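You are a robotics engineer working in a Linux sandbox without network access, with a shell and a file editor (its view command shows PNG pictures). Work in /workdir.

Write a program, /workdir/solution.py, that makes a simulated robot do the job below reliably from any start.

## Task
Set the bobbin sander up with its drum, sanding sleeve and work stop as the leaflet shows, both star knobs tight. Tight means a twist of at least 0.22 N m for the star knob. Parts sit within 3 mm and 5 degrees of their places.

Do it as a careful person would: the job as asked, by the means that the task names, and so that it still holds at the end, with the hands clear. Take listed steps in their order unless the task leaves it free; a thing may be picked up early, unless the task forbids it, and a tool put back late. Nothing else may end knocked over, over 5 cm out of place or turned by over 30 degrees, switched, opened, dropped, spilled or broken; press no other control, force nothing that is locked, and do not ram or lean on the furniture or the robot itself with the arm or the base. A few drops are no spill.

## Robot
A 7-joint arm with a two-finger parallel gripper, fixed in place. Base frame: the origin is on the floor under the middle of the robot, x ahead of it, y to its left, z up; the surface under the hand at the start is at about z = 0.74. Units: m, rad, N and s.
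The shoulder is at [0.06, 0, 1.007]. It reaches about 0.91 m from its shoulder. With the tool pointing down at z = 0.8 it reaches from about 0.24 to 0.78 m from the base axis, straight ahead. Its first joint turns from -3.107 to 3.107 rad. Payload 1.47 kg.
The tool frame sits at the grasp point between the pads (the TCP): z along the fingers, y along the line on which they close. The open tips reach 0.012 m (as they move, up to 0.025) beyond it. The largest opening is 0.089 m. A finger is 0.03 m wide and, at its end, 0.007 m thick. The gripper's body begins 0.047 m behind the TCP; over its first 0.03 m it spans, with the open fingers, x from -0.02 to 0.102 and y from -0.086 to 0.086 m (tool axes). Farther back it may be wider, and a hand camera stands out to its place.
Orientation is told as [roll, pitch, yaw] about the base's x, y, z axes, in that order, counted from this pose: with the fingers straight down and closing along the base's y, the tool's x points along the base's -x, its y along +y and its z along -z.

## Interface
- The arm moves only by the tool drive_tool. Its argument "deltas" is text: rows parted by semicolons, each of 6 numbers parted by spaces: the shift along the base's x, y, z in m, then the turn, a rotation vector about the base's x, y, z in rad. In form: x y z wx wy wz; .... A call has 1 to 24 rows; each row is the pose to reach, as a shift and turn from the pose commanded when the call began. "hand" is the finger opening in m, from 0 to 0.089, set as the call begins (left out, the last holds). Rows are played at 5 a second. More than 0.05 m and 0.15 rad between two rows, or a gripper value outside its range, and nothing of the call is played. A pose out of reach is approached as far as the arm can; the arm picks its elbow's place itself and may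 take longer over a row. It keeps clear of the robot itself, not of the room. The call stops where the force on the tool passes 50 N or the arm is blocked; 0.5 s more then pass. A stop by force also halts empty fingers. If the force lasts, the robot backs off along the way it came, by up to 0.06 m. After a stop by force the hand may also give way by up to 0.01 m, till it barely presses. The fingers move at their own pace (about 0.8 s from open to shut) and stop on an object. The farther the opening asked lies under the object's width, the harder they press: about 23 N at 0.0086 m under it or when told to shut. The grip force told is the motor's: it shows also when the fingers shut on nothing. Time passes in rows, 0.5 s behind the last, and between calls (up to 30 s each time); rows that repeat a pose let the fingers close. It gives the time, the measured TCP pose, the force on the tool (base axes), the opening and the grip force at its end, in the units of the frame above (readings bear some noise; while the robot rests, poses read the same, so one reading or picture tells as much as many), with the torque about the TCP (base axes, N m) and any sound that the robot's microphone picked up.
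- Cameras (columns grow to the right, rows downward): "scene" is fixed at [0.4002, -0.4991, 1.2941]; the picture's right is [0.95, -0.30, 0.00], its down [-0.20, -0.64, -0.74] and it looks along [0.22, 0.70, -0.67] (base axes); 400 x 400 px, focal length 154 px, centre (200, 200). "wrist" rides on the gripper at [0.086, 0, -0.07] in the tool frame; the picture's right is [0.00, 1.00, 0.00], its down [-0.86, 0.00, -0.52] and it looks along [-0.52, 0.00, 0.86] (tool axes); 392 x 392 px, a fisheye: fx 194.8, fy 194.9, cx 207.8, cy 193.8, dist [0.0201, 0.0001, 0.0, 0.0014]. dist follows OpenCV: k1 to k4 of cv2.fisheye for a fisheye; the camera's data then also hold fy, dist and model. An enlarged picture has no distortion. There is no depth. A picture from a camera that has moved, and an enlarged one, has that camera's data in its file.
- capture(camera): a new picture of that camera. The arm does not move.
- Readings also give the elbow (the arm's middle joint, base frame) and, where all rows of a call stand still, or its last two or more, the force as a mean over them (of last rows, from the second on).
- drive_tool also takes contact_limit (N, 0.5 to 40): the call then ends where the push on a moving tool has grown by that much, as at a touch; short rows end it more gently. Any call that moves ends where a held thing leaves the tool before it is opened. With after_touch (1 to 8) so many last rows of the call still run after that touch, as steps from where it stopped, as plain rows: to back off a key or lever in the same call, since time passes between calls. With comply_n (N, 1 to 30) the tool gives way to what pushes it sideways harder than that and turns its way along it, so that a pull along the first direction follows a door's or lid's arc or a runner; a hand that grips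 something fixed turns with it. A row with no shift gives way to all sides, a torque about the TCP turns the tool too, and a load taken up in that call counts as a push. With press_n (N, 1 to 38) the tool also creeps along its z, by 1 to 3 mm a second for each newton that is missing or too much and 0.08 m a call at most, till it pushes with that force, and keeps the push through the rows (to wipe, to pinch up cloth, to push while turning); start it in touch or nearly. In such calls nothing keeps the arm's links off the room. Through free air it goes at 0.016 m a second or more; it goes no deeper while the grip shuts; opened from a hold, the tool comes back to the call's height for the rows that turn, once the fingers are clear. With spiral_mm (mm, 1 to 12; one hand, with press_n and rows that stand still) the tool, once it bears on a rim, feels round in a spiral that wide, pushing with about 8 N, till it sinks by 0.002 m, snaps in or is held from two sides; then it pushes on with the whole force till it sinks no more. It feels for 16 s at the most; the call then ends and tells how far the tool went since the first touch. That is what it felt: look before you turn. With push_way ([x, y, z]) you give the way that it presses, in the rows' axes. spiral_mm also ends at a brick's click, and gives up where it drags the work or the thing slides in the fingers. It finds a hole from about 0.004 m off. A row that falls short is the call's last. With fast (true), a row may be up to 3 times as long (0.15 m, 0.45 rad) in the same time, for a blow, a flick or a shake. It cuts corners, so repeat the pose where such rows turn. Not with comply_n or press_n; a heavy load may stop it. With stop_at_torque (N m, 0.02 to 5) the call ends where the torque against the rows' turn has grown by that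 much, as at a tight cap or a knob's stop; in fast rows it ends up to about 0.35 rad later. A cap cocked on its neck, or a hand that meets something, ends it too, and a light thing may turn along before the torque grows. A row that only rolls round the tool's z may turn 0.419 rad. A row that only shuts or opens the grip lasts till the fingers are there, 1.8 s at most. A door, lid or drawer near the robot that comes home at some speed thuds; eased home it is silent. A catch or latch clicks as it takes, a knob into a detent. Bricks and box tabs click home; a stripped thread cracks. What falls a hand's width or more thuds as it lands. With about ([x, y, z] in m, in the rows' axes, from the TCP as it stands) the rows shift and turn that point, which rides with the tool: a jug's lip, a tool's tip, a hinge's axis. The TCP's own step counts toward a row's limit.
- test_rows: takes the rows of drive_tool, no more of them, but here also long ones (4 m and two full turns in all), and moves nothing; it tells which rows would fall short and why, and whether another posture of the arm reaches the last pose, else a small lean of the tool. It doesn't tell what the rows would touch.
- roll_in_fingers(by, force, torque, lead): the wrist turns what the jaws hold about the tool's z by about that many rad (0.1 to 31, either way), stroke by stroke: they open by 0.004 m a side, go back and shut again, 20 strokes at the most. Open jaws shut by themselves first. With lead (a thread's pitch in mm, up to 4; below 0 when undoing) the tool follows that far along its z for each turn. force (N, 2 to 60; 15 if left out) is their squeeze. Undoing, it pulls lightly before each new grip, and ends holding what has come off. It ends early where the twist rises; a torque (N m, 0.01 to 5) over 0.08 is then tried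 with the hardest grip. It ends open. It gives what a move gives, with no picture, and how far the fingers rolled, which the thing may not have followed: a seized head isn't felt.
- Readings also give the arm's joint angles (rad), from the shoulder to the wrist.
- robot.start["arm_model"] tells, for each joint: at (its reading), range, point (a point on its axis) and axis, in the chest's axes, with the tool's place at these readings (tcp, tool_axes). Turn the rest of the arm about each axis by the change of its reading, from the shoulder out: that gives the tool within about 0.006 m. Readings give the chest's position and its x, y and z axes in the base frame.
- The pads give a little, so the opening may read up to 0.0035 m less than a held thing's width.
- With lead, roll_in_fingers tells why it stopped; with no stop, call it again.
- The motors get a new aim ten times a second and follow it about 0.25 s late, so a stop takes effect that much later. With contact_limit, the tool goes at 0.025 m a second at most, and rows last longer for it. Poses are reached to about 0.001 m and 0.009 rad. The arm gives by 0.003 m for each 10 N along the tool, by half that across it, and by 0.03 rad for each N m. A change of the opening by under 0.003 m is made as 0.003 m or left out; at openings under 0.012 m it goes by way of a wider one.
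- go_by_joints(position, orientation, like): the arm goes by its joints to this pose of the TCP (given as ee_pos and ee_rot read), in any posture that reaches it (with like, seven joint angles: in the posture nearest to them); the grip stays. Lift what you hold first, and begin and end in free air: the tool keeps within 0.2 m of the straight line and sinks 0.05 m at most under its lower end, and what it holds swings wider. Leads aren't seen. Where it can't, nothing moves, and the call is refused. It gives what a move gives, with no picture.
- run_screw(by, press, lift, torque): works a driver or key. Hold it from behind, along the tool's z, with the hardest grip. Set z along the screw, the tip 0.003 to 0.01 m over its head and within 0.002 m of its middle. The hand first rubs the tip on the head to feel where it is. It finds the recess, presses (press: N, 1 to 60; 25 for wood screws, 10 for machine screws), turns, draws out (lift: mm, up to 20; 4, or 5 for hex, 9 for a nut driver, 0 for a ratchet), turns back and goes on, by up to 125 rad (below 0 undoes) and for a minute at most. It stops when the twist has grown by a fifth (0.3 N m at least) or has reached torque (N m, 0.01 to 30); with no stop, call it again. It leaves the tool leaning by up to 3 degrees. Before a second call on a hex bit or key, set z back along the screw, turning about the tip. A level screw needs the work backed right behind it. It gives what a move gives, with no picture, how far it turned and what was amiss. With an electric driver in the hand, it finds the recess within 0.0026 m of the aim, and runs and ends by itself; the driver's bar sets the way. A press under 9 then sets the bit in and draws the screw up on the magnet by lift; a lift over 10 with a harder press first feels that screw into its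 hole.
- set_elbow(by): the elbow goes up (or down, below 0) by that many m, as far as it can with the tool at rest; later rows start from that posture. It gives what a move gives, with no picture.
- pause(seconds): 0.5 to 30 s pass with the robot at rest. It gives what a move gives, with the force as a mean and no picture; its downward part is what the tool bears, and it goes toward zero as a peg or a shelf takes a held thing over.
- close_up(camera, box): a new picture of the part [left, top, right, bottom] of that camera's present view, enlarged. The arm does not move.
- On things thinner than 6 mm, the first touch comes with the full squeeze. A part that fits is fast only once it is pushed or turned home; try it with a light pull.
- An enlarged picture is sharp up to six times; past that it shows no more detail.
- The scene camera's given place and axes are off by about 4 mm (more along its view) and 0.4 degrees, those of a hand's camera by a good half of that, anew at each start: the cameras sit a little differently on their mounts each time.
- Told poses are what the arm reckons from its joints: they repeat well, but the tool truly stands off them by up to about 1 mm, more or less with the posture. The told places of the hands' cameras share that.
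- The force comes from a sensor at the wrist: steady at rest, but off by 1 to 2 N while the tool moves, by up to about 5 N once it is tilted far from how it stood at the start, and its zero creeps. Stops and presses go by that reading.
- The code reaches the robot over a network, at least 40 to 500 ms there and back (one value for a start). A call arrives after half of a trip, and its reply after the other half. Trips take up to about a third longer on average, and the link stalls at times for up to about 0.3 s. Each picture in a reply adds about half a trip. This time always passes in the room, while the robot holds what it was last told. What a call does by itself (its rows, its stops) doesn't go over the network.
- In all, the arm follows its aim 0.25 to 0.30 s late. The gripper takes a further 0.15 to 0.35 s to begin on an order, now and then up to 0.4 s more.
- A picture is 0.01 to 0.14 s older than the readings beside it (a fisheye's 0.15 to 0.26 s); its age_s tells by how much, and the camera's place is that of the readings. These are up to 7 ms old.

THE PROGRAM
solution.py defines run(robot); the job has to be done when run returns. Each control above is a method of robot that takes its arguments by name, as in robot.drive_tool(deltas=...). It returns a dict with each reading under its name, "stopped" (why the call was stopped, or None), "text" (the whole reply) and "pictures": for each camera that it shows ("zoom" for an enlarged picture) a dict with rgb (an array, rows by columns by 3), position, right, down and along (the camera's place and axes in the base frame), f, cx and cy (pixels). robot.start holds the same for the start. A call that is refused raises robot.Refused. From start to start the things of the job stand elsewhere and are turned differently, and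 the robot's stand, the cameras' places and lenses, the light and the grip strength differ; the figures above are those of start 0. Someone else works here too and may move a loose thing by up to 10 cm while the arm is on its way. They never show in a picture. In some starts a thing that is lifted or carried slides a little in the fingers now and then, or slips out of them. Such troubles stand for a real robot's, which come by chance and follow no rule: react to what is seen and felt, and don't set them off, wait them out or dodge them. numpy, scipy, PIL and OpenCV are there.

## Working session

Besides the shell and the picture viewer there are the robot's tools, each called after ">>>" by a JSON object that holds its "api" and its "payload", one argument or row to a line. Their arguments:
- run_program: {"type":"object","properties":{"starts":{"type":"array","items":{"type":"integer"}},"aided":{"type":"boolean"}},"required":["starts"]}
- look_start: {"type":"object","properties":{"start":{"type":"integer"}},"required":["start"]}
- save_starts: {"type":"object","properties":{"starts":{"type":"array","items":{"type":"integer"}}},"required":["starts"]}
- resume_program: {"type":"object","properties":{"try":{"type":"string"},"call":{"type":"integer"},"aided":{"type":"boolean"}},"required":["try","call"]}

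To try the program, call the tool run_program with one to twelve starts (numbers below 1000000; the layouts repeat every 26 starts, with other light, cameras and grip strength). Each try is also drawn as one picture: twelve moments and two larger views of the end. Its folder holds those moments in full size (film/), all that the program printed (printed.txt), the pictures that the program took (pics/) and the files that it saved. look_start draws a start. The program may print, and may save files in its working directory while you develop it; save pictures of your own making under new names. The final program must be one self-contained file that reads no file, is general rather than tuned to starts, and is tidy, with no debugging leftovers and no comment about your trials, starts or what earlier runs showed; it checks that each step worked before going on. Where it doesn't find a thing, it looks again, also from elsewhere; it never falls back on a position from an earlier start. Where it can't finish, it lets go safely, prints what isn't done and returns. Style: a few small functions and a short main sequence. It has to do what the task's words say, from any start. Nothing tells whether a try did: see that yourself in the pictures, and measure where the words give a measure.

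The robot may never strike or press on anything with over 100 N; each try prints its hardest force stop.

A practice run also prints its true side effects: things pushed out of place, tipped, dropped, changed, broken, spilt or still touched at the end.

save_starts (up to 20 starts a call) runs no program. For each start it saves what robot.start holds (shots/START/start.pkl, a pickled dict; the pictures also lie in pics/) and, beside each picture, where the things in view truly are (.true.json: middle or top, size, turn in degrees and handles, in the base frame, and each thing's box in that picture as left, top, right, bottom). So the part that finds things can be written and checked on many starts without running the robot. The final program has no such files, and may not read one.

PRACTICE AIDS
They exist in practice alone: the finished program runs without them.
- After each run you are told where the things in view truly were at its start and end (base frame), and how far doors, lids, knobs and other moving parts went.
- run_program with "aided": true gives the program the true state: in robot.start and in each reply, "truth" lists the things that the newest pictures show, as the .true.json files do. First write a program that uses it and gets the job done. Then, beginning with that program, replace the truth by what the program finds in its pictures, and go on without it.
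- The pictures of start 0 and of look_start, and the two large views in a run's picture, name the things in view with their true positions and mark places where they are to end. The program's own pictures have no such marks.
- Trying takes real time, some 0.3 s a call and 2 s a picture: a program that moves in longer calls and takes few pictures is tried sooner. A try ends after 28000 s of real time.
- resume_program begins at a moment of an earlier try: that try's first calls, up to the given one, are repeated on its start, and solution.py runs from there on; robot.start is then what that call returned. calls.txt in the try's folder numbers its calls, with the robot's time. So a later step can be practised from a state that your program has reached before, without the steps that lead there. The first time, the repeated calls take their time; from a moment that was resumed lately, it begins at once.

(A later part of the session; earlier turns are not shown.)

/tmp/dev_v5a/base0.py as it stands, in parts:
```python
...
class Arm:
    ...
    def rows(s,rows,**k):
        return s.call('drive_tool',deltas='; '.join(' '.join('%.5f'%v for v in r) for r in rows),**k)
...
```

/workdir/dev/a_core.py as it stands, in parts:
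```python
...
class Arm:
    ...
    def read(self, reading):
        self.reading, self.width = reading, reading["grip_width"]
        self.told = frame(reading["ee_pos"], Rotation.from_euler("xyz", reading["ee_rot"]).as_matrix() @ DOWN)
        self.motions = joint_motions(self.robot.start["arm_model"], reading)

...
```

```bash
cd /workdir; for s in 124 126 128; do echo "=== $s"; grep -v -E '^\s+#|spot' runs/068_start$s/log.txt | grep -n "DROP" | tail -2; grep -v -E '^\s+#|spot' runs/068_start$s/log.txt | tac | awk '/DROP/{print; exit} {print}' | tac | cut -c1-195 | head -42; done
```

```text
=== 124
109:    DROP spindle's star knob at [0.7455 0.022  0.7739] of 6 26
137:    DROP work stop at [0.6017 0.3561 0.8214] of 31 32
    DROP work stop at [0.6017 0.3561 0.8214] of 31 32
TROUBLE the work stop was let go in practice
    NOTE work stop [0.595, 0.325, 0.785] tilt 90
    NOTE star knob [0.605, 0.26, 0.865] tilt 0
    NOTE drum washer [0.605, 0.26, 0.849] tilt 0
    NOTE throat ring [0.605, 0.261, 0.762] tilt 0
    NOTE sanding sleeve [0.605, 0.26, 0.801] tilt 0
    NOTE work stop [0.595, 0.325, 0.785] tilt 90
    NOTE star knob [0.605, 0.26, 0.865] tilt 0
    check work stop @419 [0.6049 0.3609 0.7762] q=0.33 tilt=[ 0. -0.] off=[-0.1 -0.  -0.9] rot=[ 0.   0.  -0.4] | true [0.595, 0.325, 0.785] tilt 90 yaw 94.0 err=[ 9.9 35.9 -8.8]
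    colour 0.0
    check work stop @424 [0.605  0.362  0.7724] q=0.37 tilt=[-0.  0.] off=[ 0.3  0.9 -5.1] rot=[-0.  -0.  -0.2] | true [0.595, 0.325, 0.785] tilt 90 yaw 94.0 err=[ 10.   37.  -12.6]
    colour 0.0
    close work stop @428 [0.5954 0.324  0.785 ] q=0.92 tilt=[ 0.2 57.3] | true [0.595, 0.325, 0.785] tilt 90 yaw 94.0 err=[ 0.4 -1.   0. ]
    drag [ 0.6282  0.5591  0.8329 -1.0827  0.7     0.    ] [ 0.0001  0.03   -0.    ]
TROUBLE the work stop had to be drawn clear
    NOTE work stop [0.595, 0.337, 0.788] tilt 50
    NOTE work stop [0.595, 0.337, 0.788] tilt 50
    check work stop @444 [0.6057 0.3602 0.7761] q=0.15 tilt=[ 0. -0.] off=[ 0.7 -0.5 -1.1] rot=[ 0.   0.  -0.4] | true [0.595, 0.337, 0.788] tilt 50 yaw 92.0 err=[ 10.7  23.2 -11.9]
    colour 0.37
    check work stop @448 [0.6055 0.3603 0.7761] q=0.22 tilt=[-0.  0.] off=[ 0.6 -0.5 -1.4] rot=[-0.  -0.  -3.7] | true [0.595, 0.337, 0.788] tilt 50 yaw 92.0 err=[ 10.5  23.3 -11.9]
    colour 0.35
    close work stop @453 [0.5811 0.3357 0.777 ] q=0.68 tilt=[0.  0.1] | true [0.595, 0.337, 0.788] tilt 50 yaw 92.0 err=[-13.9  -1.3 -11. ]
    hold work stop 1.1 [ 0.5697  0.626   0.7988 -0.5919  0.6999  0.0024] (0.058,) 0.266
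    between work stop @460 [0.5808 0.3364 0.777 ] q=0.60 tilt=[-0.   0.1] | true [0.595, 0.337, 0.788] tilt 50 yaw 92.0 err=[-14.2  -0.6 -11. ]
TROUBLE the fingers did not close on the work stop
    NOTE work stop [0.596, 0.331, 0.785] tilt 90
    NOTE work stop [0.596, 0.331, 0.785] tilt 90
    check work stop @472 [0.6044 0.3606 0.7793] q=0.16 tilt=[-0.  0.] off=[-0.8  0.1  1.9] rot=[-0.  -0.   2.2] | true [0.596, 0.331, 0.785] tilt 90 yaw 90.0 err=[ 8.4 29.6 -5.7]
    colour 0.26
    check work stop @476 [0.6044 0.3607 0.7795] q=0.09 tilt=[0. 0.] off=[-0.6 -0.1  1.8] rot=[-0.   0.   3.5] | true [0.596, 0.331, 0.785] tilt 90 yaw 90.0 err=[ 8.4 29.7 -5.5]
    colour 0.32
    close work stop @481 [0.5776 0.328  0.776 ] q=0.85 tilt=[ 3. 57.] | true [0.596, 0.331, 0.785] tilt 90 yaw 90.0 err=[-18.4  -3.   -9. ]
    drag [ 0.6173  0.5802  0.8253 -1.6274  0.7     0.    ] [ 0.0016  0.0298 -0.    ]
TROUBLE the work stop had to be drawn clear
    NOTE work stop [0.597, 0.331, 0.785] tilt 90
    NOTE work stop [0.597, 0.331, 0.785] tilt 90
    check work stop @501 [0.6046 0.3611 0.7779] q=0.12 tilt=[-0.  0.] off=[-0.6  0.4  0.8] rot=[-0.  -0.   2.6] | true [0.597, 0.331, 0.785] tilt 90 yaw 90.0 err=[ 7.6 30.1 -7.1]
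    colour 0.22
    check work stop @505 [0.6049 0.3606 0.779 ] q=0.10 tilt=[ 0. -0.] off=[ 0.  -0.3  1.2] rot=[0.  0.  3.2] | true [0.597, 0.331, 0.785] tilt 90 yaw 90.0 err=[ 7.9 29.6 -6. ]
    colour 0.33
    close work stop @509 [0.5971 0.3301 0.785 ] q=0.88 tilt=[ 3.1 57.2] | true [0.597, 0.331, 0.785] tilt 90 yaw 90.0 err=[ 0.1 -0.9  0. ]
=== 126
129:    DROP upper washer at [0.4534 0.104  0.794 ] of 15 21
182:    DROP work stop at [0.5561 0.1685 0.8217] of 23 24
    DROP work stop at [0.5561 0.1685 0.8217] of 23 24
TROUBLE the work stop was let go in practice
    NOTE work stop [0.562, 0.19, 0.785] tilt 90
    NOTE work stop [0.562, 0.19, 0.785] tilt 90
    check work stop @531 [0.5558 0.1588 0.7776] q=0.36 tilt=[ 0. -0.] off=[ 0.  -0.9  0.2] rot=[0.  0.  6.6] | true [0.562, 0.19, 0.785] tilt 90 yaw -91.0 err=[ -6.2 -31.2  -7.4]
    colour 0.0
    check work stop @535 [0.5559 0.1597 0.7795] q=0.20 tilt=[0. 0.] off=[ 0.  -0.5  2. ] rot=[-0.   0.  -0.2] | true [0.562, 0.19, 0.785] tilt 90 yaw -91.0 err=[ -6.1 -30.3  -5.5]
    colour 0.3
    close work stop @540 [0.5825 0.1916 0.785 ] q=0.78 tilt=[-6.7 56.9] | true [0.562, 0.19, 0.785] tilt 90 yaw -91.0 err=[20.5  1.6  0. ]
    drag [ 0.5527  0.343   0.8329 -0.8666  0.7     0.    ] [ 0.0035 -0.0298 -0.    ]
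TROUBLE the work stop had to be drawn clear
    NOTE drum washer [0.555, 0.06, 0.849] tilt 0
    NOTE throat ring [0.555, 0.06, 0.762] tilt 0
    NOTE sanding sleeve [0.556, 0.06, 0.801] tilt 0
    NOTE work stop [0.563, 0.191, 0.785] tilt 90
    NOTE star knob [0.555, 0.06, 0.865] tilt 0
    NOTE drum washer [0.555, 0.06, 0.849] tilt 0
    NOTE throat ring [0.555, 0.06, 0.762] tilt 0
    NOTE sanding sleeve [0.556, 0.06, 0.801] tilt 0
    NOTE work stop [0.563, 0.191, 0.785] tilt 90
    NOTE star knob [0.555, 0.06, 0.865] tilt 0
    check work stop @558 [0.5559 0.1592 0.7769] q=0.37 tilt=[-0.  0.] off=[ 0.2 -0.5 -0.5] rot=[-0.  -0.   5.3] | true [0.563, 0.191, 0.785] tilt 90 yaw -101.0 err=[ -7.1 -31.8  -8.1]
    colour 0.0
    check work stop @562 [0.5559 0.1593 0.7779] q=0.18 tilt=[0. 0.] off=[ 0.3 -0.7  0.7] rot=[-0.   0.  -1.1] | true [0.563, 0.191, 0.785] tilt 90 yaw -101.0 err=[ -7.1 -31.7  -7.1]
    colour 0.28
    close work stop @567 [0.5763 0.1914 0.785 ] q=0.81 tilt=[-5.4 57. ] | true [0.563, 0.191, 0.785] tilt 90 yaw -101.0 err=[13.3  0.4  0. ]
    drag [ 0.5466  0.3466  0.8329 -0.8702  0.7     0.    ] [ 0.0028 -0.0299 -0.    ]
TROUBLE the work stop had to be drawn clear
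    NOTE drum washer [0.555, 0.06, 0.849] tilt 0
    NOTE throat ring [0.555, 0.06, 0.762] tilt 0
    NOTE sanding sleeve [0.556, 0.06, 0.801] tilt 0
    NOTE work stop [0.564, 0.191, 0.785] tilt 90
    NOTE star knob [0.555, 0.06, 0.865] tilt 0
    NOTE drum washer [0.555, 0.06, 0.849] tilt 0
    NOTE throat ring [0.555, 0.06, 0.762] tilt 0
    NOTE sanding sleeve [0.556, 0.06, 0.801] tilt 0
    NOTE work stop [0.564, 0.191, 0.785] tilt 90
    NOTE star knob [0.555, 0.06, 0.865] tilt 0
    check work stop @584 [0.5554 0.1599 0.7783] q=0.36 tilt=[-0. -0.] off=[-0.3  0.3  1. ] rot=[ 0.  -0.   3.7] | true [0.564, 0.191, 0.785] tilt 90 yaw -115.0 err=[ -8.6 -31.1  -6.7]
    colour 0.0
    check work stop @588 [0.5562 0.1589 0.778 ] q=0.17 tilt=[-0.  0.] off=[ 0.4 -1.   0.5] rot=[-0. -0. -2.] | true [0.564, 0.191, 0.785] tilt 90 yaw -115.0 err=[ -7.8 -32.1  -7. ]
    colour 0.26
=== 128
21:    DROP throat ring at [0.5798 0.3908 0.8043] of 6 20
58:    DROP rubber drum at [0.6777 0.0376 0.8311] of 9 25
    DROP rubber drum at [0.6777 0.0376 0.8311] of 9 25
TROUBLE the rubber drum was let go in practice
    NOTE rubber drum [0.627, -0.083, 0.763] tilt 90
    NOTE rubber drum [0.627, -0.083, 0.763] tilt 90
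    check rubber drum @182 [0.557  0.2121 0.8029] q=0.16 tilt=[-0.4 -0.1] off=[2.6 1.1 1.9] rot=[ 0.1 -0.4  0. ] | true [0.627, -0.083, 0.763] tilt 90 yaw 36.0 err=[-70.  295.1  39.9]
    colour 0.03
    check rubber drum @186 [0.5556 0.2136 0.802 ] q=0.17 tilt=[-0.2 -0.2] off=[1.2 2.7 0.9] rot=[ 0.2 -0.2  0. ] | true [0.627, -0.083, 0.763] tilt 90 yaw 36.0 err=[-71.4 296.6  39. ]
    colour 0.04
    hold rubber drum NONE
    close rubber drum @195 [ 0.6258 -0.0829  0.764 ] q=0.93 tilt=[-33.6  46.4] | true [0.627, -0.083, 0.763] tilt 90 yaw 36.0 err=[-1.2  0.1  1. ]
    hold rubber drum NONE
    drag [ 0.5507 -0.1052  0.8123  0.1052  0.      0.    ] [0.03 0.   0.  ]
TROUBLE the rubber drum had to be drawn clear
    NOTE rubber drum [0.627, -0.083, 0.763] tilt 90
    NOTE star knob [0.601, -0.123, 0.753] tilt 0
    NOTE rubber drum [0.627, -0.083, 0.763] tilt 90
    NOTE star knob [0.601, -0.123, 0.753] tilt 0
    check rubber drum @210 [0.5568 0.2121 0.8023] q=0.19 tilt=[-0.4 -0.1] off=[2.4 1.  1.2] rot=[ 0.1 -0.4  0. ] | true [0.627, -0.083, 0.763] tilt 90 yaw 36.0 err=[-70.2 295.1  39.3]
    colour 0.02
    check rubber drum @214 [0.5555 0.2138 0.8018] q=0.17 tilt=[-0.2 -0.2] off=[1.2 2.6 0.5] rot=[ 0.2 -0.2  0. ] | true [0.627, -0.083, 0.763] tilt 90 yaw 36.0 err=[-71.5 296.8  38.8]
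    colour 0.04
    hold rubber drum NONE
    close rubber drum @220 [ 0.6261 -0.0828  0.764 ] q=0.91 tilt=[-33.5  46.5] | true [0.627, -0.083, 0.763] tilt 90 yaw 36.0 err=[-0.9  0.2  1. ]
    hold rubber drum NONE
    drag [ 0.551  -0.1049  0.8123  0.1049  0.      0.    ] [0.03 0.   0.  ]
TROUBLE the rubber drum had to be drawn clear
    NOTE rubber drum [0.627, -0.083, 0.763] tilt 90
    NOTE star knob [0.601, -0.123, 0.753] tilt 0
    NOTE rubber drum [0.627, -0.083, 0.763] tilt 90
    NOTE star knob [0.601, -0.123, 0.753] tilt 0
    check rubber drum @235 [0.5567 0.2121 0.8026] q=0.20 tilt=[-0.3 -0. ] off=[2.6 1.  1.1] rot=[ 0.  -0.3  0. ] | true [0.627, -0.083, 0.763] tilt 90 yaw 36.0 err=[-70.3 295.1  39.6]
    colour 0.02
    check rubber drum @239 [0.5558 0.2136 0.8024] q=0.17 tilt=[-0.3 -0.2] off=[1.3 2.7 1.2] rot=[ 0.2 -0.3  0. ] | true [0.627, -0.083, 0.763] tilt 90 yaw 36.0 err=[-71.2 296.6  39.4]
    colour 0.04
    hold rubber drum NONE
    close rubber drum @245 [ 0.626  -0.0831  0.764 ] q=0.86 tilt=[-33.5  46.5] | true [0.627, -0.083, 0.763] tilt 90 yaw 36.0 err=[-1.  -0.1  1. ]
    hold rubber drum NONE
    drag [ 0.5509 -0.1053  0.8123  0.1053  0.      0.    ] [ 0.029  -0.0078  0.    ]
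TROUBLE the rubber drum had to be drawn clear
    NOTE rubber drum [0.627, -0.084, 0.763] tilt 90
    NOTE star knob [0.601, -0.123, 0.753] tilt 0
    NOTE rubber drum [0.627, -0.084, 0.763] tilt 90
```

```bash
cd /workdir; cat dev/show.py; ls runs/068_start124 | head -20; ls runs/068_start124 | wc -l; ls runs/068_start124/film
```

```text
import sys
exec(open('/workdir/dev/tl.py').read())
d=sys.argv[1]; cols=int(sys.argv[2]); size=int(sys.argv[3]); ims=[]
for a in sys.argv[4:]:
    dd,n=(a.split(':') if ':' in a else (d,a)); n=int(n); v=load(dd,n); items=[]
    for f in glob.glob('/workdir/runs/'+dd+'/note%03d_*.pkl'%n):
        q=pickle.load(open(f,'rb')); items.append((PARTS[q['part']],q['pose']))
    ims.append(draw(v,items,k=2,text=a))
sheet(ims,cols,size=size)
calls.txt
data.pkl
film
film.png
log.txt
note043_close.pkl
note048_between.pkl
note063_check.pkl
note067_check.pkl
note072_close.pkl
note081_between.pkl
note089_held.pkl
note093_held.pkl
note097_lowered.pkl
note106_check.pkl
note111_close.pkl
note116_between.pkl
note124_held.pkl
note128_held.pkl
note132_held.pkl
397
00_0s.png
01_46s.png
02_125s.png
03_282s.png
04_441s.png
05_628s.png
06_883s.png
07_1026s.png
08_1172s.png
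09_1470s.png
10_1627s.png
11_1755s.png
```

```bash
cd /workdir; python3 dev/show.py 068_start124 3 500 428 453 481 068_start126:540 068_start126:567 068_start128:195; grep -E "NOTE work stop|drag|TROUBLE" runs/068_start124/log.txt | uniq | tail -50 | cut -c1-120
```

```text
TROUBLE the fingers did not close on the work stop
    NOTE work stop [0.596, 0.331, 0.785] tilt 90
    drag [ 0.6173  0.5802  0.8253 -1.6274  0.7     0.    ] [ 0.0016  0.0298 -0.    ]
TROUBLE the work stop had to be drawn clear
    NOTE work stop [0.597, 0.331, 0.785] tilt 90
TROUBLE the hand cannot get at the work stop
    NOTE work stop [0.597, 0.331, 0.785] tilt 90
    drag [ 0.6112  0.5821  0.8312 -0.3203  0.95    0.    ] [ 0.0016  0.03   -0.    ]
TROUBLE the work stop had to be drawn clear
    NOTE work stop [0.598, 0.328, 0.785] tilt 90
    drag [ 0.6328  0.5607  0.8329 -1.0843  0.7     0.    ] [-0.0002  0.03   -0.    ]
TROUBLE the work stop had to be drawn clear
    NOTE work stop [0.599, 0.338, 0.787] tilt 46
TROUBLE the work stop is not seen between the fingers
    NOTE work stop [0.599, 0.338, 0.787] tilt 46
    drag [ 0.6241  0.5612  0.8348 -0.5612  0.95    0.    ] [ 0.0017 -0.022   0.    ]
TROUBLE the work stop had to be drawn clear
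    NOTE work stop [0.599, 0.338, 0.787] tilt 46
TROUBLE the work stop slipped out of the fingers
    NOTE work stop [0.611, 0.355, 0.812] tilt 93
    drag [ 0.6491  0.5576  0.8789 -0.2958  0.7     0.    ] [-0.0079 -0.0281 -0.    ]
TROUBLE the work stop had to be drawn clear
    NOTE work stop [0.616, 0.35, 0.808] tilt 101
    drag [ 0.6471  0.5558  0.8789 -0.294   0.7     0.    ] [-0.0076 -0.0284 -0.    ]
TROUBLE the work stop had to be drawn clear
    NOTE work stop [0.616, 0.35, 0.808] tilt 101
    drag [ 0.645   0.5564  0.8866 -0.0328  0.7     0.    ] [-0.0074 -0.0286 -0.    ]
TROUBLE the work stop had to be drawn clear
    NOTE work stop [0.616, 0.35, 0.808] tilt 101
    drag [ 0.647   0.5566  0.8792 -0.2948  0.7     0.    ] [-0.0076 -0.0284 -0.    ]
TROUBLE the work stop had to be drawn clear
    NOTE work stop [0.616, 0.35, 0.808] tilt 101
    drag [ 0.6472  0.5565  0.8792 -0.2947  0.7     0.    ] [-0.0076 -0.0284 -0.    ]
TROUBLE the work stop had to be drawn clear
    NOTE work stop [0.616, 0.35, 0.808] tilt 101
    drag [ 0.6473  0.5565  0.8789 -0.2947  0.7     0.    ] [-0.0076 -0.0284 -0.    ]
TROUBLE the work stop had to be drawn clear
    NOTE work stop [0.616, 0.35, 0.808] tilt 101
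    drag [ 0.6472  0.5564  0.879  -0.2946  0.7     0.    ] [-0.0076 -0.0284 -0.    ]
TROUBLE the work stop had to be drawn clear
    NOTE work stop [0.616, 0.35, 0.808] tilt 101
    drag [ 0.6487  0.5562  0.8801 -0.2944  0.7     0.    ] [-0.0076 -0.0285 -0.    ]
TROUBLE the work stop had to be drawn clear
    NOTE work stop [0.616, 0.35, 0.808] tilt 101
    drag [ 0.6472  0.5564  0.879  -0.2946  0.7     0.    ] [-0.0076 -0.0284 -0.    ]
TROUBLE the work stop had to be drawn clear
    NOTE work stop [0.616, 0.35, 0.808] tilt 101
    drag [ 0.6477  0.5477  0.8713 -0.2859  0.7     0.    ] [-0.0056 -0.0295  0.    ]
TROUBLE the work stop had to be drawn clear
    NOTE work stop [0.616, 0.35, 0.808] tilt 101
```

View /tmp/a.png

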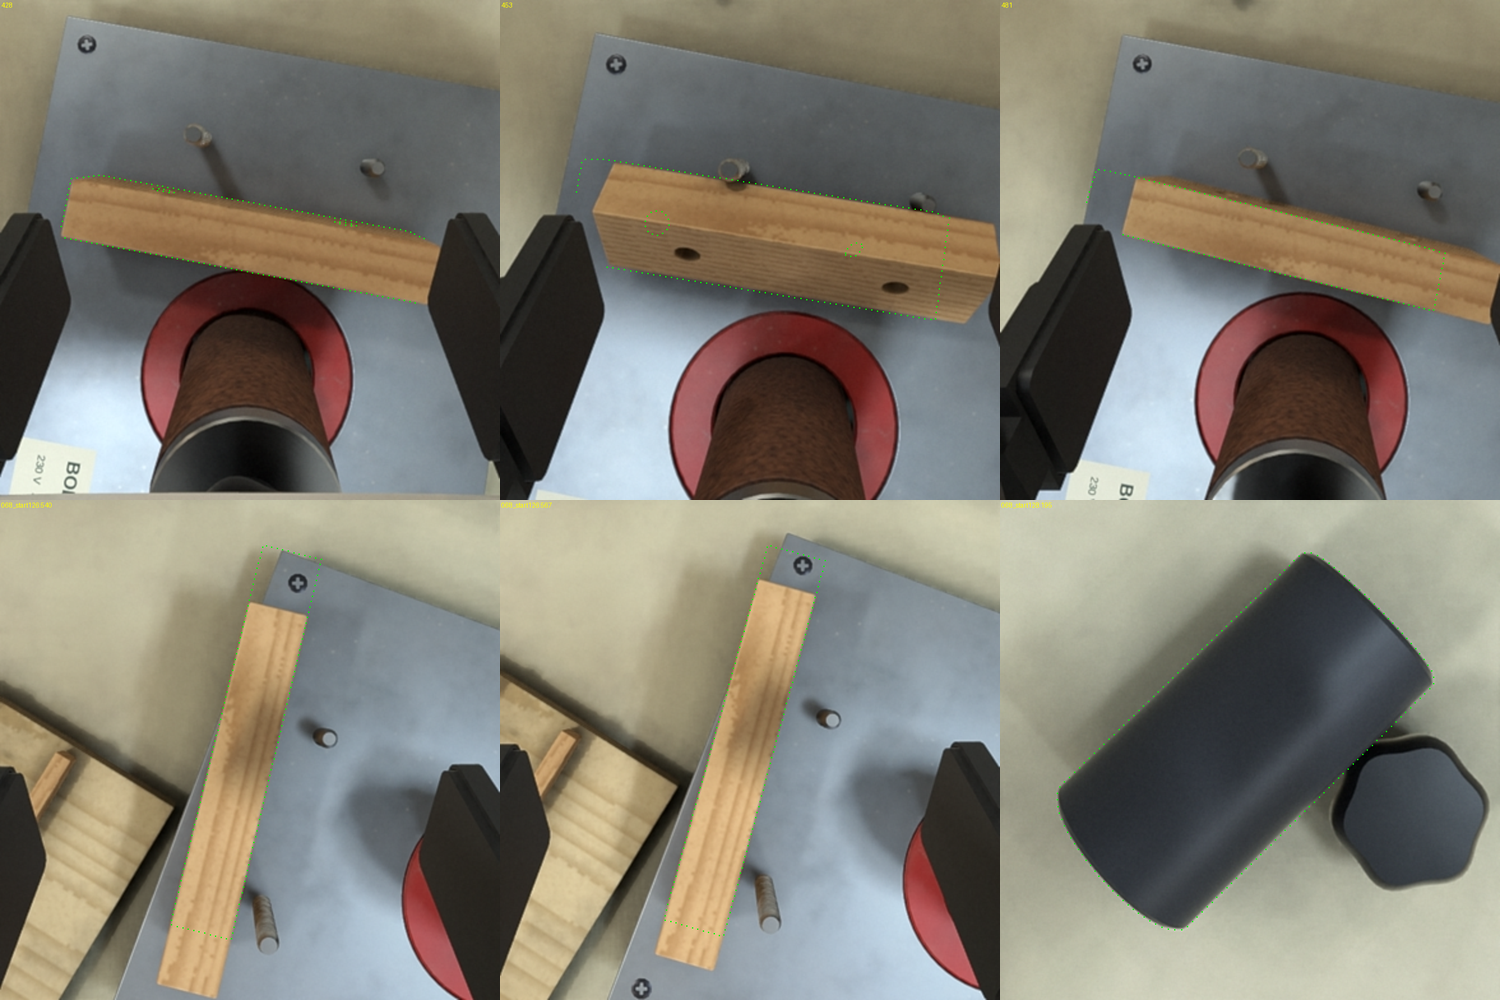

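```bash
cd /workdir; python3 - <<'E'
import glob,re,os,collections
tot=collections.Counter(); n=0; rows=[]
for d in sorted(glob.glob('runs/0[4-6]*_start*')):
    p=d+'/printed.txt'
    if not os.path.exists(p): continue
    t=open(p).read()
    lg=open(d+'/log.txt').read() if os.path.exists(d+'/log.txt') else ''
    if 'let go in practice' in t or 'DROP' in lg: continue
    if 'The sander is set up' not in t and 'Stopped' not in t: continue
    n+=1
    s=re.findall(r'Trying again, as (.*)\.',t)
    for x in s: tot[x]+=1
    sl=[x for x in s if 'slipped' in x]
    if sl: rows.append((d[5:],[x[4:].replace(' slipped out of the fingers','') for x in sl],'OK' if 'set up' in t else 'FAIL'))
print(n); 
for k,v in tot.most_common(25): print(v,k)
for r in rows: print(r)
E
```

```text
61
31 the washer is not seen clearly
23 the washer is not seen between the fingers
17 the stud's star knob needs another hold
17 no throat ring is seen
9 the washer had to be drawn clear
7 the washer slipped out of the fingers
7 the washer does not lie between the fingers as expected
5 the arm stopped on its way: it fell short
5 the star knob is not seen between the fingers
4 the star knob does not lie between the fingers as expected
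4 the spindle's star knob needs another hold
4 the throat ring slipped out of the fingers
3 the work stop does not lie between the fingers as expected
3 the work stop had to be drawn clear
3 the work stop needs another hold
2 the fingers touched something beside the star knob
2 the fingers touched something beside the work stop
2 the work stop slipped out of the fingers
1 the star knob had to be drawn clear
1 the sanding sleeve is not seen in the fingers
1 the washer is not seen in the fingers
1 the work stop has slid too far in the fingers
1 the rubber drum slipped out of the fingers
1 no washer is seen
1 the sanding sleeve slipped out of the fingers
('047_start36', ['washer'], 'OK')
('051_start49', ['washer'], 'FAIL')
('051_start50', ['washer'], 'OK')
('051_start52', ['washer'], 'OK')
('065_start56', ['washer'], 'OK')
('066_start104', ['washer', 'throat ring', 'rubber drum'], 'OK')
('067_start111', ['washer', 'work stop', 'work stop'], 'OK')
('067_start112', ['sanding sleeve'], 'OK')
('067_start114', ['throat ring', 'throat ring', 'throat ring'], 'FAIL')
```

```bash
cd /workdir; grep -v -E '^\s+#|spot' runs/068_start121/log.txt | cut -c1-195 | head -50
```

```text
S [0.4552 0.4719 0.766 ] 45.14969407386532 errors [ 0.1  1.7  2.6 -0.7  1.7 -0.4  0.1  0.7  3.1  4.1  0.9 -0.5  2.7] board [0.2045 0.5407]
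STEP lower washer
    hold washer 0.0 [ 0.4896  1.2707  0.7826 -0.0489  0.7     0.    ] (0.068,) 0.364
    close washer @46 [0.2064 0.4696 0.765 ] q=0.96 tilt=[-0. -0.] | true [0.207, 0.47, 0.765] tilt 0 yaw -38.0 err=[-0.6 -0.4  0. ]
    hold washer 0.0 [ 0.4886  1.2689  0.7841 -0.0471  0.7001  0.0001] (0.068,) 0.365
    between washer @51 [0.2062 0.4695 0.765 ] q=0.87 tilt=[0. 0.] | true [0.207, 0.47, 0.765] tilt 0 yaw -38.0 err=[-0.8 -0.5  0. ]
    DROP lower washer at [0.4546 0.4738 0.8768] of 17 18
TROUBLE the lower washer was let go in practice
    NOTE drum washer [0.456, 0.471, 0.848] tilt 23
    NOTE drum washer [0.456, 0.471, 0.848] tilt 23
    check washer @68 [0.4562 0.4715 0.7522] q=0.16 tilt=[-0.  0.] off=[ 0.6 -0.5 -0.2] rot=[-0.  0.  0.] | true [0.456, 0.471, 0.848] tilt 23 yaw -64.0 err=[  0.2   0.5 -95.8]
    colour 0.34
    guess washer @69 [0.4359 0.4542 0.769 ] q=0.22 tilt=[-0. -0.] | true [0.456, 0.471, 0.848] tilt 23 yaw -64.0 err=[-20.1 -16.8 -79. ]
    check washer @73 [0.4561 0.4716 0.752 ] q=0.07 tilt=[-0.  0.] off=[ 0.6 -0.2 -0.6] rot=[-0.  0.  0.] | true [0.456, 0.471, 0.848] tilt 23 yaw -64.0 err=[  0.1   0.6 -96. ]
    colour 0.37
    guess washer @74 [0.4512 0.4089 0.769 ] q=0.17 tilt=[-0. -0.] | true [0.456, 0.471, 0.848] tilt 23 yaw -64.0 err=[ -4.8 -62.1 -79. ]
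    hold washer 0.0 [0.5263 1.429  0.7802 0.1418 0.6999 0.0001] (0.068,) 0.327
    close washer @80 [0.1368 0.5233 0.765 ] q=0.95 tilt=[-0.  0.] | true [0.138, 0.524, 0.765] tilt 0 yaw -38.0 err=[-1.2 -0.7  0. ]
    hold washer 0.0 [ 0.5256  1.4252  0.7841 -0.0288  0.7     0.0002] (0.068,) 0.329
    between washer @88 [0.1368 0.5232 0.765 ] q=0.87 tilt=[-0.  0.] | true [0.138, 0.524, 0.765] tilt 0 yaw -38.0 err=[-1.2 -0.8  0. ]
    held washer @96 [0.456  0.4717 0.8892] q=0.83 tilt=[-0.1 -0.4] off=[ 0.2 -0.5 -0.2] rot=[ 0.  -0.5  0. ] | true [0.457, 0.471, 0.889] tilt 0 yaw -73.0 err=[-1.   0.7  0.2]
    line_up 0.9 0.01 [-0.094  -0.5845  0.133 ]
    held washer @101 [0.455  0.4713 0.8782] q=0.85 tilt=[-0.2 -0.6] off=[ 0.1 -0.1  0.1] rot=[ 0.1 -0.3  0. ] | true [0.456, 0.471, 0.878] tilt 0 yaw -73.0 err=[-1.   0.3  0.2]
    line_up 0.3 0.011 [-0.0167 -0.8585  0.0535]
    left 79.6 try 0 [-0.1, -0.7, -0.3]
    left -0.5 try 0 [-0.2, -1.3, 0.3]
    lowered washer @106 [0.4551 0.4708 0.7716] q=0.00 tilt=[-0.1  0.1] | true [0.456, 0.471, 0.772] tilt 2 yaw -72.0 err=[-0.9 -0.2 -0.4]
    check washer @113 [0.454  0.4707 0.7555] q=0.79 tilt=[-0. -0.] off=[-1.5 -0.   2.4] rot=[-0.  -0.1 -0. ] | true [0.456, 0.471, 0.753] tilt 0 yaw -54.0 err=[-2.  -0.3  2.5]
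    colour 1.0
S [0.4552 0.4719 0.766 ] 45.14969407386532 errors [ 0.1  1.7  2.6 -0.7  1.7 -0.4  0.1  0.7  3.1  4.1  0.9 -0.5  2.7] board [0.2039 0.5399]
STEP throat ring
    hold throat ring 0.0 [ 0.5885  1.3435  0.7922  0.0528  0.7999 -0.    ] (0.034,) 0.277
    close throat ring @119 [0.2306 0.5735 0.766 ] q=0.94 tilt=[0. 0.] | true [0.232, 0.574, 0.766] tilt 0 yaw -38.0 err=[-1.4 -0.5  0. ]
    hold throat ring 0.0 [ 0.5885  1.3436  0.7929  0.0521  0.7999 -0.0008] (0.034,) 0.278
    between throat ring @125 [0.2307 0.5734 0.766 ] q=0.89 tilt=[0.1 0. ] | true [0.232, 0.574, 0.766] tilt 0 yaw -38.0 err=[-1.3 -0.6  0. ]
    held throat ring @133 [0.4551 0.472  0.8905] q=0.99 tilt=[1. 0.] off=[-0.4 -0.2 -0.3] rot=[1.  0.2 0. ] | true [0.456, 0.472, 0.89] tilt 0 yaw -54.0 err=[-0.9 -0.   0.5]
    line_up 0.97 0.02 [-0.3832 -0.9111  0.047 ]
    held throat ring @137 [0.4551 0.471  0.8798] q=1.00 tilt=[ 0.5 -0.2] off=[ 0.1 -0.   0.5] rot=[0.3 0.  0. ] | true [0.456, 0.471, 0.879] tilt 1 yaw -53.0 err=[-0.9 -0.   0.8]
    line_up 0.34 0.009 [-0.1231 -0.631   0.4273]
    left 0.1 try 0 [0.4, -0.6, 0.3]
    held throat ring @142 [0.4547 0.4715 0.7805] q=0.83 tilt=[-0.7 -0.1] off=[-0.1  0.2 -0.2] rot=[-0.5 -0.2 -0. ] | true [0.456, 0.471, 0.78] tilt 1 yaw -53.0 err=[-1.3  0.5  0.5]
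    line_up 0.84 0.013 [ 0.0011 -1.1637  1.0493]
    held throat ring @146 [0.4552 0.4707 0.781 ] q=0.83 tilt=[-0.1 -0.1] off=[-0.  -0.1  0. ] rot=[-0.1  0.   0. ] | true [0.456, 0.47, 0.78] tilt 0 yaw -53.0 err=[-0.8  0.7  1. ]
    line_up 0.15 0.003 [ 0.1421 -1.1959  1.1125]
    left 0.8 try 0 [0.6, -1.0, 0.3]
    lowered throat ring @149 [0.4549 0.4708 0.7709] q=0.00 tilt=[-0.  -0.2] | true [0.456, 0.47, 0.77] tilt 0 yaw -53.0 err=[-1.1  0.8  0.9]
    check throat ring @158 [0.4552 0.4715 0.7616] q=0.90 tilt=[0.1 0. ] off=[-0.2 -0.2 -0.2] rot=[0.  0.1 0. ] | true [0.456, 0.47, 0.762] tilt 0 yaw -53.0 err=[-0.8  1.5 -0.4]
    colour 0.93
    tilted [0.0007 0.0006 0.0056] [-3.0151 -5.3793] 0.7539892196655273
    check throat ring @167 [0.4551 0.4714 0.7619] q=0.91 tilt=[0.1 0. ] off=[-0.3 -0.2 -0.2] rot=[0.  0.1 0. ] | true [0.456, 0.47, 0.762] tilt 0 yaw -53.0 err=[-0.9  1.4 -0.1]
```

```bash
cd /workdir; for r in 047_start36 051_start49 051_start50 051_start52 066_start104 067_start111 067_start112 067_start114; do echo "== $r $(grep -m1 '^S ' runs/$r/log.txt | cut -c1-30)"; grep -v -E '^\s+#|spot' runs/$r/log.txt | grep -B1 -A2 "slipped out" | cut -c1-100; done
```

```text
== 047_start36 S [0.3862 0.5411 0.766 ] 44.97
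    between washer @200 [0.0499 0.6614 0.765 ] q=0.88 tilt=[-0.  0.] | true [0.048, 0.662, 0.765] ti
TROUBLE the washer slipped out of the fingers
    NOTE drum washer [0.06, 0.647, 0.764] tilt 21
    NOTE drum washer [0.06, 0.647, 0.764] tilt 21
== 051_start49 
== 051_start50 
== 051_start52 
== 066_start104 S [0.5542 0.1102 0.766 ] 0.068
    between washer @47 [0.4723 0.402  0.765 ] q=0.92 tilt=[0. 0.] | true [0.473, 0.403, 0.765] tilt 
TROUBLE the washer slipped out of the fingers
    NOTE drum washer [0.438, 0.344, 0.751] tilt 17
    NOTE drum washer [0.495, 0.317, 0.765] tilt 0
--
    between throat ring @113 [0.5766 0.3833 0.766 ] q=0.90 tilt=[0.1 0. ] | true [0.578, 0.384, 0.76
TROUBLE the throat ring slipped out of the fingers
    NOTE drum washer [0.438, 0.344, 0.751] tilt 17
    NOTE throat ring [0.575, 0.383, 0.766] tilt 0
--
    between rubber drum @193 [ 0.7265 -0.1787  0.785 ] q=0.88 tilt=[ 0. -0.] | true [0.727, -0.179, 
TROUBLE the rubber drum slipped out of the fingers
    NOTE drum washer [0.438, 0.344, 0.751] tilt 17
    NOTE rubber drum [0.702, -0.165, 0.785] tilt 0
== 067_start111 S [0.5534 0.1117 0.766 ] 0.114
    between washer @49 [0.6124 0.3235 0.765 ] q=0.81 tilt=[-0. -0.] | true [0.614, 0.323, 0.765] til
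TROUBLE the washer slipped out of the fingers
    NOTE drum washer [0.601, 0.243, 0.769] tilt 0
    NOTE drum washer [0.601, 0.243, 0.769] tilt 0
--
    between work stop @1286 [ 0.4456 -0.1091  0.751 ] q=0.94 tilt=[0. 0.] | true [0.447, -0.11, 0.75
TROUBLE the work stop slipped out of the fingers
    NOTE work stop [0.447, -0.114, 0.751] tilt 0
    NOTE work stop [0.447, -0.114, 0.751] tilt 0
--
    between work stop @1322 [ 0.4464 -0.1126  0.751 ] q=0.94 tilt=[0. 0.] | true [0.447, -0.114, 0.7
TROUBLE the work stop slipped out of the fingers
    NOTE work stop [0.425, -0.036, 0.771] tilt 18
    NOTE work stop [0.425, -0.036, 0.771] tilt 18
== 067_start112 S [ 0.6056 -0.0394  0.766 ] -0
    between sanding sleeve @168 [ 0.4127 -0.0764  0.7849] q=0.95 tilt=[-0.3 -0.1] | true [0.413, -0.
TROUBLE the sanding sleeve slipped out of the fingers
    NOTE sanding sleeve [0.437, -0.048, 0.785] tilt 0
    NOTE sanding sleeve [0.437, -0.048, 0.785] tilt 0
== 067_start114 S [0.3849 0.5415 0.766 ] 45.11
    line_up 0.49 0.006 [ 0.1673 -0.5829  0.2933]
TROUBLE the throat ring slipped out of the fingers
    NOTE throat ring [0.373, 0.558, 0.77] tilt 0
    NOTE drum washer [0.386, 0.541, 0.753] tilt 0
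--
    between throat ring @369 [0.3722 0.5577 0.77  ] q=0.83 tilt=[ 0. -0.] | true [0.373, 0.558, 0.77
TROUBLE the throat ring slipped out of the fingers
    NOTE throat ring [0.372, 0.558, 0.77] tilt 0
    NOTE drum washer [0.386, 0.541, 0.753] tilt 0
--
    between throat ring @702 [0.3708 0.558  0.77  ] q=0.83 tilt=[ 0.  -0.1] | true [0.372, 0.558, 0.
TROUBLE the throat ring slipped out of the fingers
    NOTE throat ring [0.373, 0.557, 0.77] tilt 0
    NOTE drum washer [0.386, 0.541, 0.753] tilt 0grep: runs/051_start49/log.txt: No such file or directory
grep: runs/051_start49/log.txt: No such file or directory
grep: runs/051_start50/log.txt: No such file or directory
grep: runs/051_start50/log.txt: No such file or directory
grep: runs/051_start52/log.txt: No such file or directory
grep: runs/051_start52/log.txt: No such file or directory
```

```bash
cd /workdir; cat dev/dbg.py; cat dev/tl.py; cat dev/ex15.py; cat dev/ex17.py
```

```text
import pickle as _pickle
np.set_printoptions(precision=4,suppress=True,linewidth=200)
_log=open('log.txt','w')
def L(*a):
    print(*a,file=_log,flush=True)
_TN={'washer':'drum washer'}
_ST={'truth':[],'n':0}
def D(tag,part,pose,quality,expected=None,look=None):
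    if look is not None: look.look()
    ts=[t for t in _ST['truth'] or [] if t['name']==_TN.get(part.name,part.name)]
    t=min(ts,key=lambda t:np.linalg.norm(t['centre']-pose[:3,3])) if ts else None
    s=f"    {tag} {part.name} @{_ST['n']} {pose[:3,3]} q={quality:.2f} tilt={np.round(np.degrees(pose[:2,2]),1)}"
    if expected is not None: s+=f" off={np.round(apply(inverse(expected),pose[:3,3])*1000,1)} rot={np.round(np.degrees(Rotation.from_matrix(expected[:3,:3].T@pose[:3,:3]).as_rotvec()),1)}"
    if t: s+=f" | true {t['centre']} tilt {t['tilt']} yaw {t['yaw']} err={np.round((pose[:3,3]-t['centre'])*1000,1)}"
    L(s)
    _pickle.dump(dict(tag=tag,part=part.name,pose=pose,quality=quality,expected=expected,true=t),open('note%03d_%s.pkl'%(_ST['n'],tag),'wb'))
def T(arm):
    load,arm.load=arm.load,None
    arm.rest(); r=arm.robot.capture(camera='scene'); arm.look(); arm.load=load
    for t in (r.get('truth') or [])+(_ST['truth'] or []):
        if t['name'] not in('leaflet','parts board') and (t['tilt']>2 or np.linalg.norm(t['centre'][:2]-arm.position[:2])<0.1): L('    NOTE',t['name'],t['centre'],'tilt',t['tilt'])
def keep(arm,bench):
    _pickle.dump(dict(S=bench.sander,errors=arm.errors,model=arm.robot.start['arm_model'],table=bench.table,leaflet=bench.leaflet,top=bench.top.astype(bool),board=bench.board),open('data.pkl','wb'))
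    L('S',bench.sander[:3,3],np.degrees(np.arctan2(bench.sander[1,0],bench.sander[0,0])),'errors',np.round(arm.errors*1000,1),'board',None if bench.board is None else bench.board[:2,3])
class Spy:
    def __init__(s,robot): s.r=robot; s.start=robot.start; s.Refused=robot.Refused; s.n=0; s.last=robot.start
    def __getattr__(s,name):
        def f(**k):
            s.n+=1; _ST['n']=s.n
            try: r=getattr(s.r,name)(**k)
            except s.Refused as e:
                L(f"  #{s.n} {name} REFUSED {e}"); raise
            if 'ee_pos' in r:
                s.last=r
                kk={a:(round(b,4) if isinstance(b,float) else b) for a,b in k.items() if a not in('deltas','like','orientation','position')}
                if 'deltas' in k: kk['n']=k['deltas'].count(';')+1
                extra=[l for l in r['text'].split('\n') if not l.startswith(('t:','ee_','wrist_f','ft_t','grip_','joint','elbow','chest'))]
                extra=' '.join(extra).replace('the force on the tool changed by as much as was asked; the commanded pose now lies on the row\'s line, as far along as the tool got','CONTACT')
                L(f"  #{s.n} {name[:5]} {kk} t={r['t']} p={r['ee_pos']} r={r['ee_rot']} F={r['wrist_force']} T={r['ft_torque']} w={r['grip_width']} g={r['grip_force']} J={np.round(r['joint angles'],1).tolist()}",extra)
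            elif r.get('pictures'):
                l=s.last
                if name=='capture': _ST['truth']=r.get('truth')
                p=dict(list(r['pictures'].values())[0]); p['rgb']=cv2.imencode('.png',p['rgb'])[1]
                _pickle.dump(dict(reading={a:b for a,b in l.items() if a!='pictures'},truth=r.get('truth'),pic=p,camera=k['camera']),open('pic%03d.pkl'%s.n,'wb'))
                L(f"  #{s.n} {name}")
            return r
        return f
import pickle,glob,json,os,re,time
from PIL import Image, ImageDraw
_src=''.join(open('/workdir/dev/'+f).read() for f in sorted(os.listdir('/workdir/dev')) if re.match(r'[a-y]_.*\.py$',f))
exec(compile(_src,'src','exec'))
np.set_printoptions(precision=2,suppress=True,linewidth=200)
CAMT=None
def loadpic(f):
    p=json.load(open(f[:-4]+'.json')); p['rgb']=np.array(Image.open(f).convert('RGB')); return p
def runviews(d):
    """views of a run in order, with readings and truth"""
    fs=[f for f in sorted(glob.glob(d+'/pics/*.png'),key=lambda f:int(os.path.basename(f).split('_')[0])) if not os.path.basename(f).startswith('000')]
    ps=sorted(glob.glob(d+'/pic*.pkl'),key=lambda f:int(re.findall(r'(\d+)\.pkl',f)[0])); data=pickle.load(open(d+'/data.pkl','rb')); out={}
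    assert len(fs)==len(ps),(len(fs),len(ps))
    for f,p in zip(fs,ps):
        q=pickle.load(open(p,'rb')); r=q['reading']
        H=frame(r['ee_pos'],Rotation.from_euler('xyz',r['ee_rot']).as_matrix()@DOWN)
        v=View(loadpic(f),data['mount'],H,r['grip_width']); v.truth=q['truth']; v.file=f; v.call=int(re.findall(r'(\d+)\.pkl',p)[0])
        out[int(os.path.basename(f).split('_')[0])]=v
    return out,data
NAMES={'drum washer':WASHER,'throat ring':RING,'rubber drum':DRUM,'sanding sleeve':SLEEVE,'star knob':KNOB,'work stop':STOP}
def tpose(t): return frame(t['centre'],np.radians(t['yaw']+(90 if t['name']=='work stop' else 0))*UP)
def draw(v,items,k=2,text=''):
    im=Image.fromarray(v.rgb.astype(np.uint8)).resize((len(v.rgb)*k,)*2,Image.BICUBIC); D=ImageDraw.Draw(im)
    for part,pose,*c in items:
        p,n=contour(v,part,pose)
        for u in v.project(apply(pose,p))*k: D.rectangle([u[0]-.5,u[1]-.5,u[0]+.5,u[1]+.5],fill=c[0] if c else (0,255,0))
    D.text((2,2),text,fill=(255,255,0)); return im
def sheet(ims,cols,f='/tmp/a.png',size=None):
    if size: ims=[i.resize((size,size),Image.LANCZOS) for i in ims]
    w=ims[0].size[0]; M=Image.new('RGB',(w*cols,w*((len(ims)+cols-1)//cols)))
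    for i,im in enumerate(ims): M.paste(im,(i%cols*w,i//cols*w))
    M.save(f)
def tilt(T): return np.degrees(T[:2,2])
def hand_from(p):
    axes=np.array([p['right'],p['down'],p['along']]).T
    cam=frame([0.086,0,-0.07],Rotation.from_matrix(np.array([[0,1,0],[-0.857,0,-0.515],[-0.515,0,0.857]]).T).as_matrix())
    return frame(p['position'],Rotation.from_matrix(axes).as_matrix())@inverse(cam)
def views006(s):
    d=f'/workdir/runs/006_start{s}'; data=pickle.load(open(d+'/data.pkl','rb')); out=[]
    for f in sorted(glob.glob(d+'/pics/*_wrist.png'))[1:]:
        p=loadpic(f); v=View(p,data['mount'],hand_from(p),0.0887); v.file=f; out.append(v)
    return out,data

def heading(pose): return np.arctan2(-pose[0, 1], pose[1, 1])
def L(*a): pass
def D(*a,**k): pass
def load(d,n):
    """view number n of a run"""
    if not d.startswith('/'): d='/workdir/runs/'+d
    q=pickle.load(open(d+'/pic%03d.pkl'%n,'rb')); r=q['reading']; p=q['pic']; p['rgb']=cv2.imdecode(p['rgb'],1)
    data=pickle.load(open(d+'/data.pkl','rb')) if os.path.exists(d+'/data.pkl') else dict(mount=np.eye(4))
    import types
    model=data.get('model') or pickle.load(open('/workdir/shots/0/start.pkl','rb'))['arm_model']
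    arm=Arm(types.SimpleNamespace(start=dict(r,arm_model=model)))
    if q['camera']=='wrist': arm.errors=data['errors'] if 'errors' in data else np.r_[np.zeros(7),data['mount'][:3,3],Rotation.from_matrix(data['mount'][:3,:3]).as_rotvec()]
    v=View(p,arm); v.truth=q['truth']; v.data=data; v.reading=r
    return v
def bench_of(d):
    if not d.startswith('/'): d='/workdir/runs/'+d
    data=pickle.load(open(d+'/data.pkl','rb')); B=Bench.__new__(Bench)
    B.table,B.sander,B.top,B.leaflet,B.loose,B.fitted=data['table'],data['S'],data['top'].astype(np.float32),data['leaflet'],[],[]
    B.board,B.failed_grips=data.get('board'),[]
    return B
PARTS={p.name:p for p in LOOSE}
def final_view(run,n,B,errors,width=0.0887):
    """picture n of a run of the tidy program, with the camera's mount from `errors`"""
    import types
    f=glob.glob(f'/workdir/runs/{run}/pics/{n:03d}_*.png')[0]; p=loadpic(f)
    arm=types.SimpleNamespace(told=hand_from(p) if p.get('model') else hand_from(loadpic(glob.glob(f'/workdir/runs/{run}/pics/{n-1:03d}_*.png')[0])),motions=np.zeros((7,6)),width=width,errors=errors)
    return View(p,arm)
# practice only: lets go of one step's part several times at random points of its carry
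exec(open('/workdir/dev/params.txt').read(),globals())
_put_on=put_on; _dropped={}; _rng=[None]
def put_on(arm,bench,step):
    choice = step.release(bench, step.room(bench, bench.loose + bench.fitted), arm.hold)
    if choice is not None and STEPS.index(step) in WHICH and _dropped.get(step.name,0)<TIMES:
        _dropped[step.name]=_dropped.get(step.name,0)+1
        goal=within_reach(raised(bench.sander @ choice[3] @ arm.hold, step.entry + CARRY_GAP))
        heights = widened(bench.relief(bench.loose + bench.fitted), 0.016) + CARRY_GAP
        points = np.r_[hand_points(arm.width), apply(inverse(arm.hold), arm.load.bulk)]
        poses=route(arm.pose, goal, points, heights, True) + [goal]
        run_=np.cumsum([distance(a,b) for a,b in zip([arm.pose]+poses,poses)])
        k=int(np.searchsorted(run_,_rng[0].random()*run_[-1]*(0.4+0.2*_dropped[step.name] if _dropped[step.name]<3 else 1)))
        arm.follow(poses[:k+1],contact_limit=10)
        L('    DROP',step.name,'at',(arm.pose@inverse(arm.hold))[:3,3],'of',k,len(poses))
        arm.falls.append((arm.load,(arm.pose@inverse(arm.hold))[:3,3]))
        arm.set_fingers(min(arm.width+0.008,OPEN))
        raise Trouble(f'the {step.name} was let go in practice')
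    _put_on(arm,bench,step)
def run(robot):
    _rng[0]=np.random.default_rng(SEED+int(abs(robot.start['ee_pos'][0]*1e4+robot.start['ee_pos'][1]*1e7)))
    robot = Spy(robot)
    arm, remaining = Arm(robot), [STEPS[i] for i in DO]
    try:
        bench = survey(arm)
        keep(arm, bench)
        while remaining:
            L("STEP", remaining[0].name)
            fit(arm, bench, remaining[0])
            keep(arm, bench)
            remaining.pop(0)
        print("The sander is set up.")
    except MISHAPS as trouble:
        print(f"Stopped, as {trouble}. Not done:", ", ".join(step.name for step in remaining))
    with suppress(Trouble):
        arm.move(within_reach(raised(arm.pose, max(0, 1.02 - arm.position[2]))))


# ---------------------------------------------------------------- the job

def run(robot):
    robot = Spy(robot)  #D
    arm, remaining = Arm(robot), list(STEPS[:2])
    try:
        bench = survey(arm)
        keep(arm, bench)  #D
        while remaining:
            L("STEP", remaining[0].name)  #D
            fit(arm, bench, remaining[0])
            remaining.pop(0)
        print("The sander is set up.")
    except MISHAPS as trouble:
        print(f"Stopped, as {trouble}. Not done:", ", ".join(step.name for step in remaining))
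    with suppress(Trouble):
        arm.move(within_reach(raised(arm.pose, max(0, 1.02 - arm.position[2]))))
```

```bash
cd /workdir; grep -v spot runs/068_start128/log.txt | grep -A12 -m1 "drag \[ 0.5507" | cut -c1-330; grep -E "NOTE rubber|drag|TROUBLE" runs/068_start128/log.txt | uniq | tail -45 | cut -c1-120 | grep -v TROUBLE | tail -12
```

```text
    drag [ 0.5507 -0.1052  0.8123  0.1052  0.      0.    ] [0.03 0.   0.  ]
  #196 drive {'hand': 0.089, 'n': 9} t=374.9 p=[0.6071, -0.0581, 0.8744] r=[-0.003, 0.0, -3.141] F=[-0.2, 0.5, 0.1] T=[-0.08, -0.02, 0.0] w=0.0887 g=0.1 J=[-0.1, 0.4, 0.0, 1.8, -0.0, 0.9, -0.1] 
  #197 drive {'hand': 0, 'n': 6} t=378.1 p=[0.607, -0.0583, 0.8742] r=[-0.003, 0.0, -3.141] F=[-0.1, 0.3, 0.0] T=[-0.05, -0.01, 0.0] w=0.0 g=18.5 J=[-0.1, 0.4, 0.0, 1.8, -0.0, 0.9, -0.1] mean force: [-0.1, 0.26, 0.08]
  #198 drive {'contact_limit': 4, 'n': 7} t=381.9 p=[0.6074, -0.0583, 0.8103] r=[0.005, -0.004, -3.142] F=[-0.3, 0.3, 0.3] T=[-0.05, -0.04, 0.0] w=0.0 g=18.2 J=[-0.1, 0.5, 0.0, 1.9, -0.0, 0.8, -0.1] stopped in row 7: CONTACT
  #199 drive {'press_n': 6, 'push_way': [0, 0, -1], 'n': 11} t=384.9 p=[0.6374, -0.0574, 0.8091] r=[0.003, -0.005, 3.142] F=[-1.8, 2.6, 5.6] T=[0.0, 0.08, -0.04] w=0.0 g=18.3 J=[-0.1, 0.6, 0.0, 1.7, -0.0, 0.8, -0.1] 
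  #200 drive {'n': 1} t=386.0 p=[0.6364, -0.059, 0.8274] r=[0.005, -0.003, -3.142] F=[0.0, 0.1, 0.2] T=[-0.02, 0.01, 0.01] w=0.0 g=18.4 J=[-0.1, 0.5, 0.0, 1.7, -0.0, 0.9, -0.1] 
TROUBLE the rubber drum had to be drawn clear
  #201 pause {'seconds': 0.5} t=387.3 p=[0.6366, -0.0588, 0.8279] r=[0.005, -0.003, -3.142] F=[-0.1, 0.1, 0.2] T=[-0.02, -0.01, 0.0] w=0.0 g=18.4 J=[-0.1, 0.5, 0.0, 1.7, -0.0, 0.9, -0.1] mean force: [-0.12, 0.27, 0.06]
  #202 pause {'seconds': 0.5} t=388.6 p=[0.6366, -0.0588, 0.8278] r=[0.005, -0.003, -3.142] F=[-0.1, 0.4, 0.0] T=[-0.06, -0.01, 0.0] w=0.0 g=18.3 J=[-0.1, 0.5, 0.0, 1.7, -0.0, 0.9, -0.1] mean force: [-0.11, 0.24, 0.08]
  #203 capture
  #204 pause {'seconds': 0.5} t=390.3 p=[0.6366, -0.0588, 0.8278] r=[0.005, -0.003, -3.142] F=[-0.1, 0.4, 0.0] T=[-0.06, -0.01, 0.0] w=0.0 g=18.2 J=[-0.1, 0.5, 0.0, 1.7, -0.0, 0.9, -0.1] mean force: [-0.09, 0.3, 0.07]
  #205 capture
    NOTE rubber drum [0.627, -0.083, 0.763] tilt 90
    drag [ 0.5519 -0.1062  0.8123  0.1062  0.      0.    ] [ 0.029  -0.0078  0.    ]
    NOTE rubber drum [0.627, -0.084, 0.763] tilt 90
    drag [ 0.5519 -0.1063  0.8123  0.1063  0.      0.    ] [ 0.029  -0.0078  0.    ]
    NOTE rubber drum [0.627, -0.085, 0.763] tilt 90
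    drag [ 0.5518 -0.1064  0.8123  0.1064  0.      0.    ] [ 0.029  -0.0078  0.    ]
    NOTE rubber drum [0.627, -0.085, 0.763] tilt 90
    drag [ 0.5518 -0.1064  0.8123  0.1064  0.      0.    ] [ 0.029  -0.0078  0.    ]
    NOTE rubber drum [0.627, -0.085, 0.763] tilt 90
    drag [ 0.5521 -0.1068  0.8123  0.1068  0.      0.    ] [ 0.029  -0.0078  0.    ]
    NOTE rubber drum [0.627, -0.085, 0.763] tilt 90
    drag [ 0.5518 -0.1072  0.8123  0.1072  0.      0.    ] [ 0.029  -0.0078  0.    ]
    NOTE rubber drum [0.627, -0.085, 0.763] tilt 90
```

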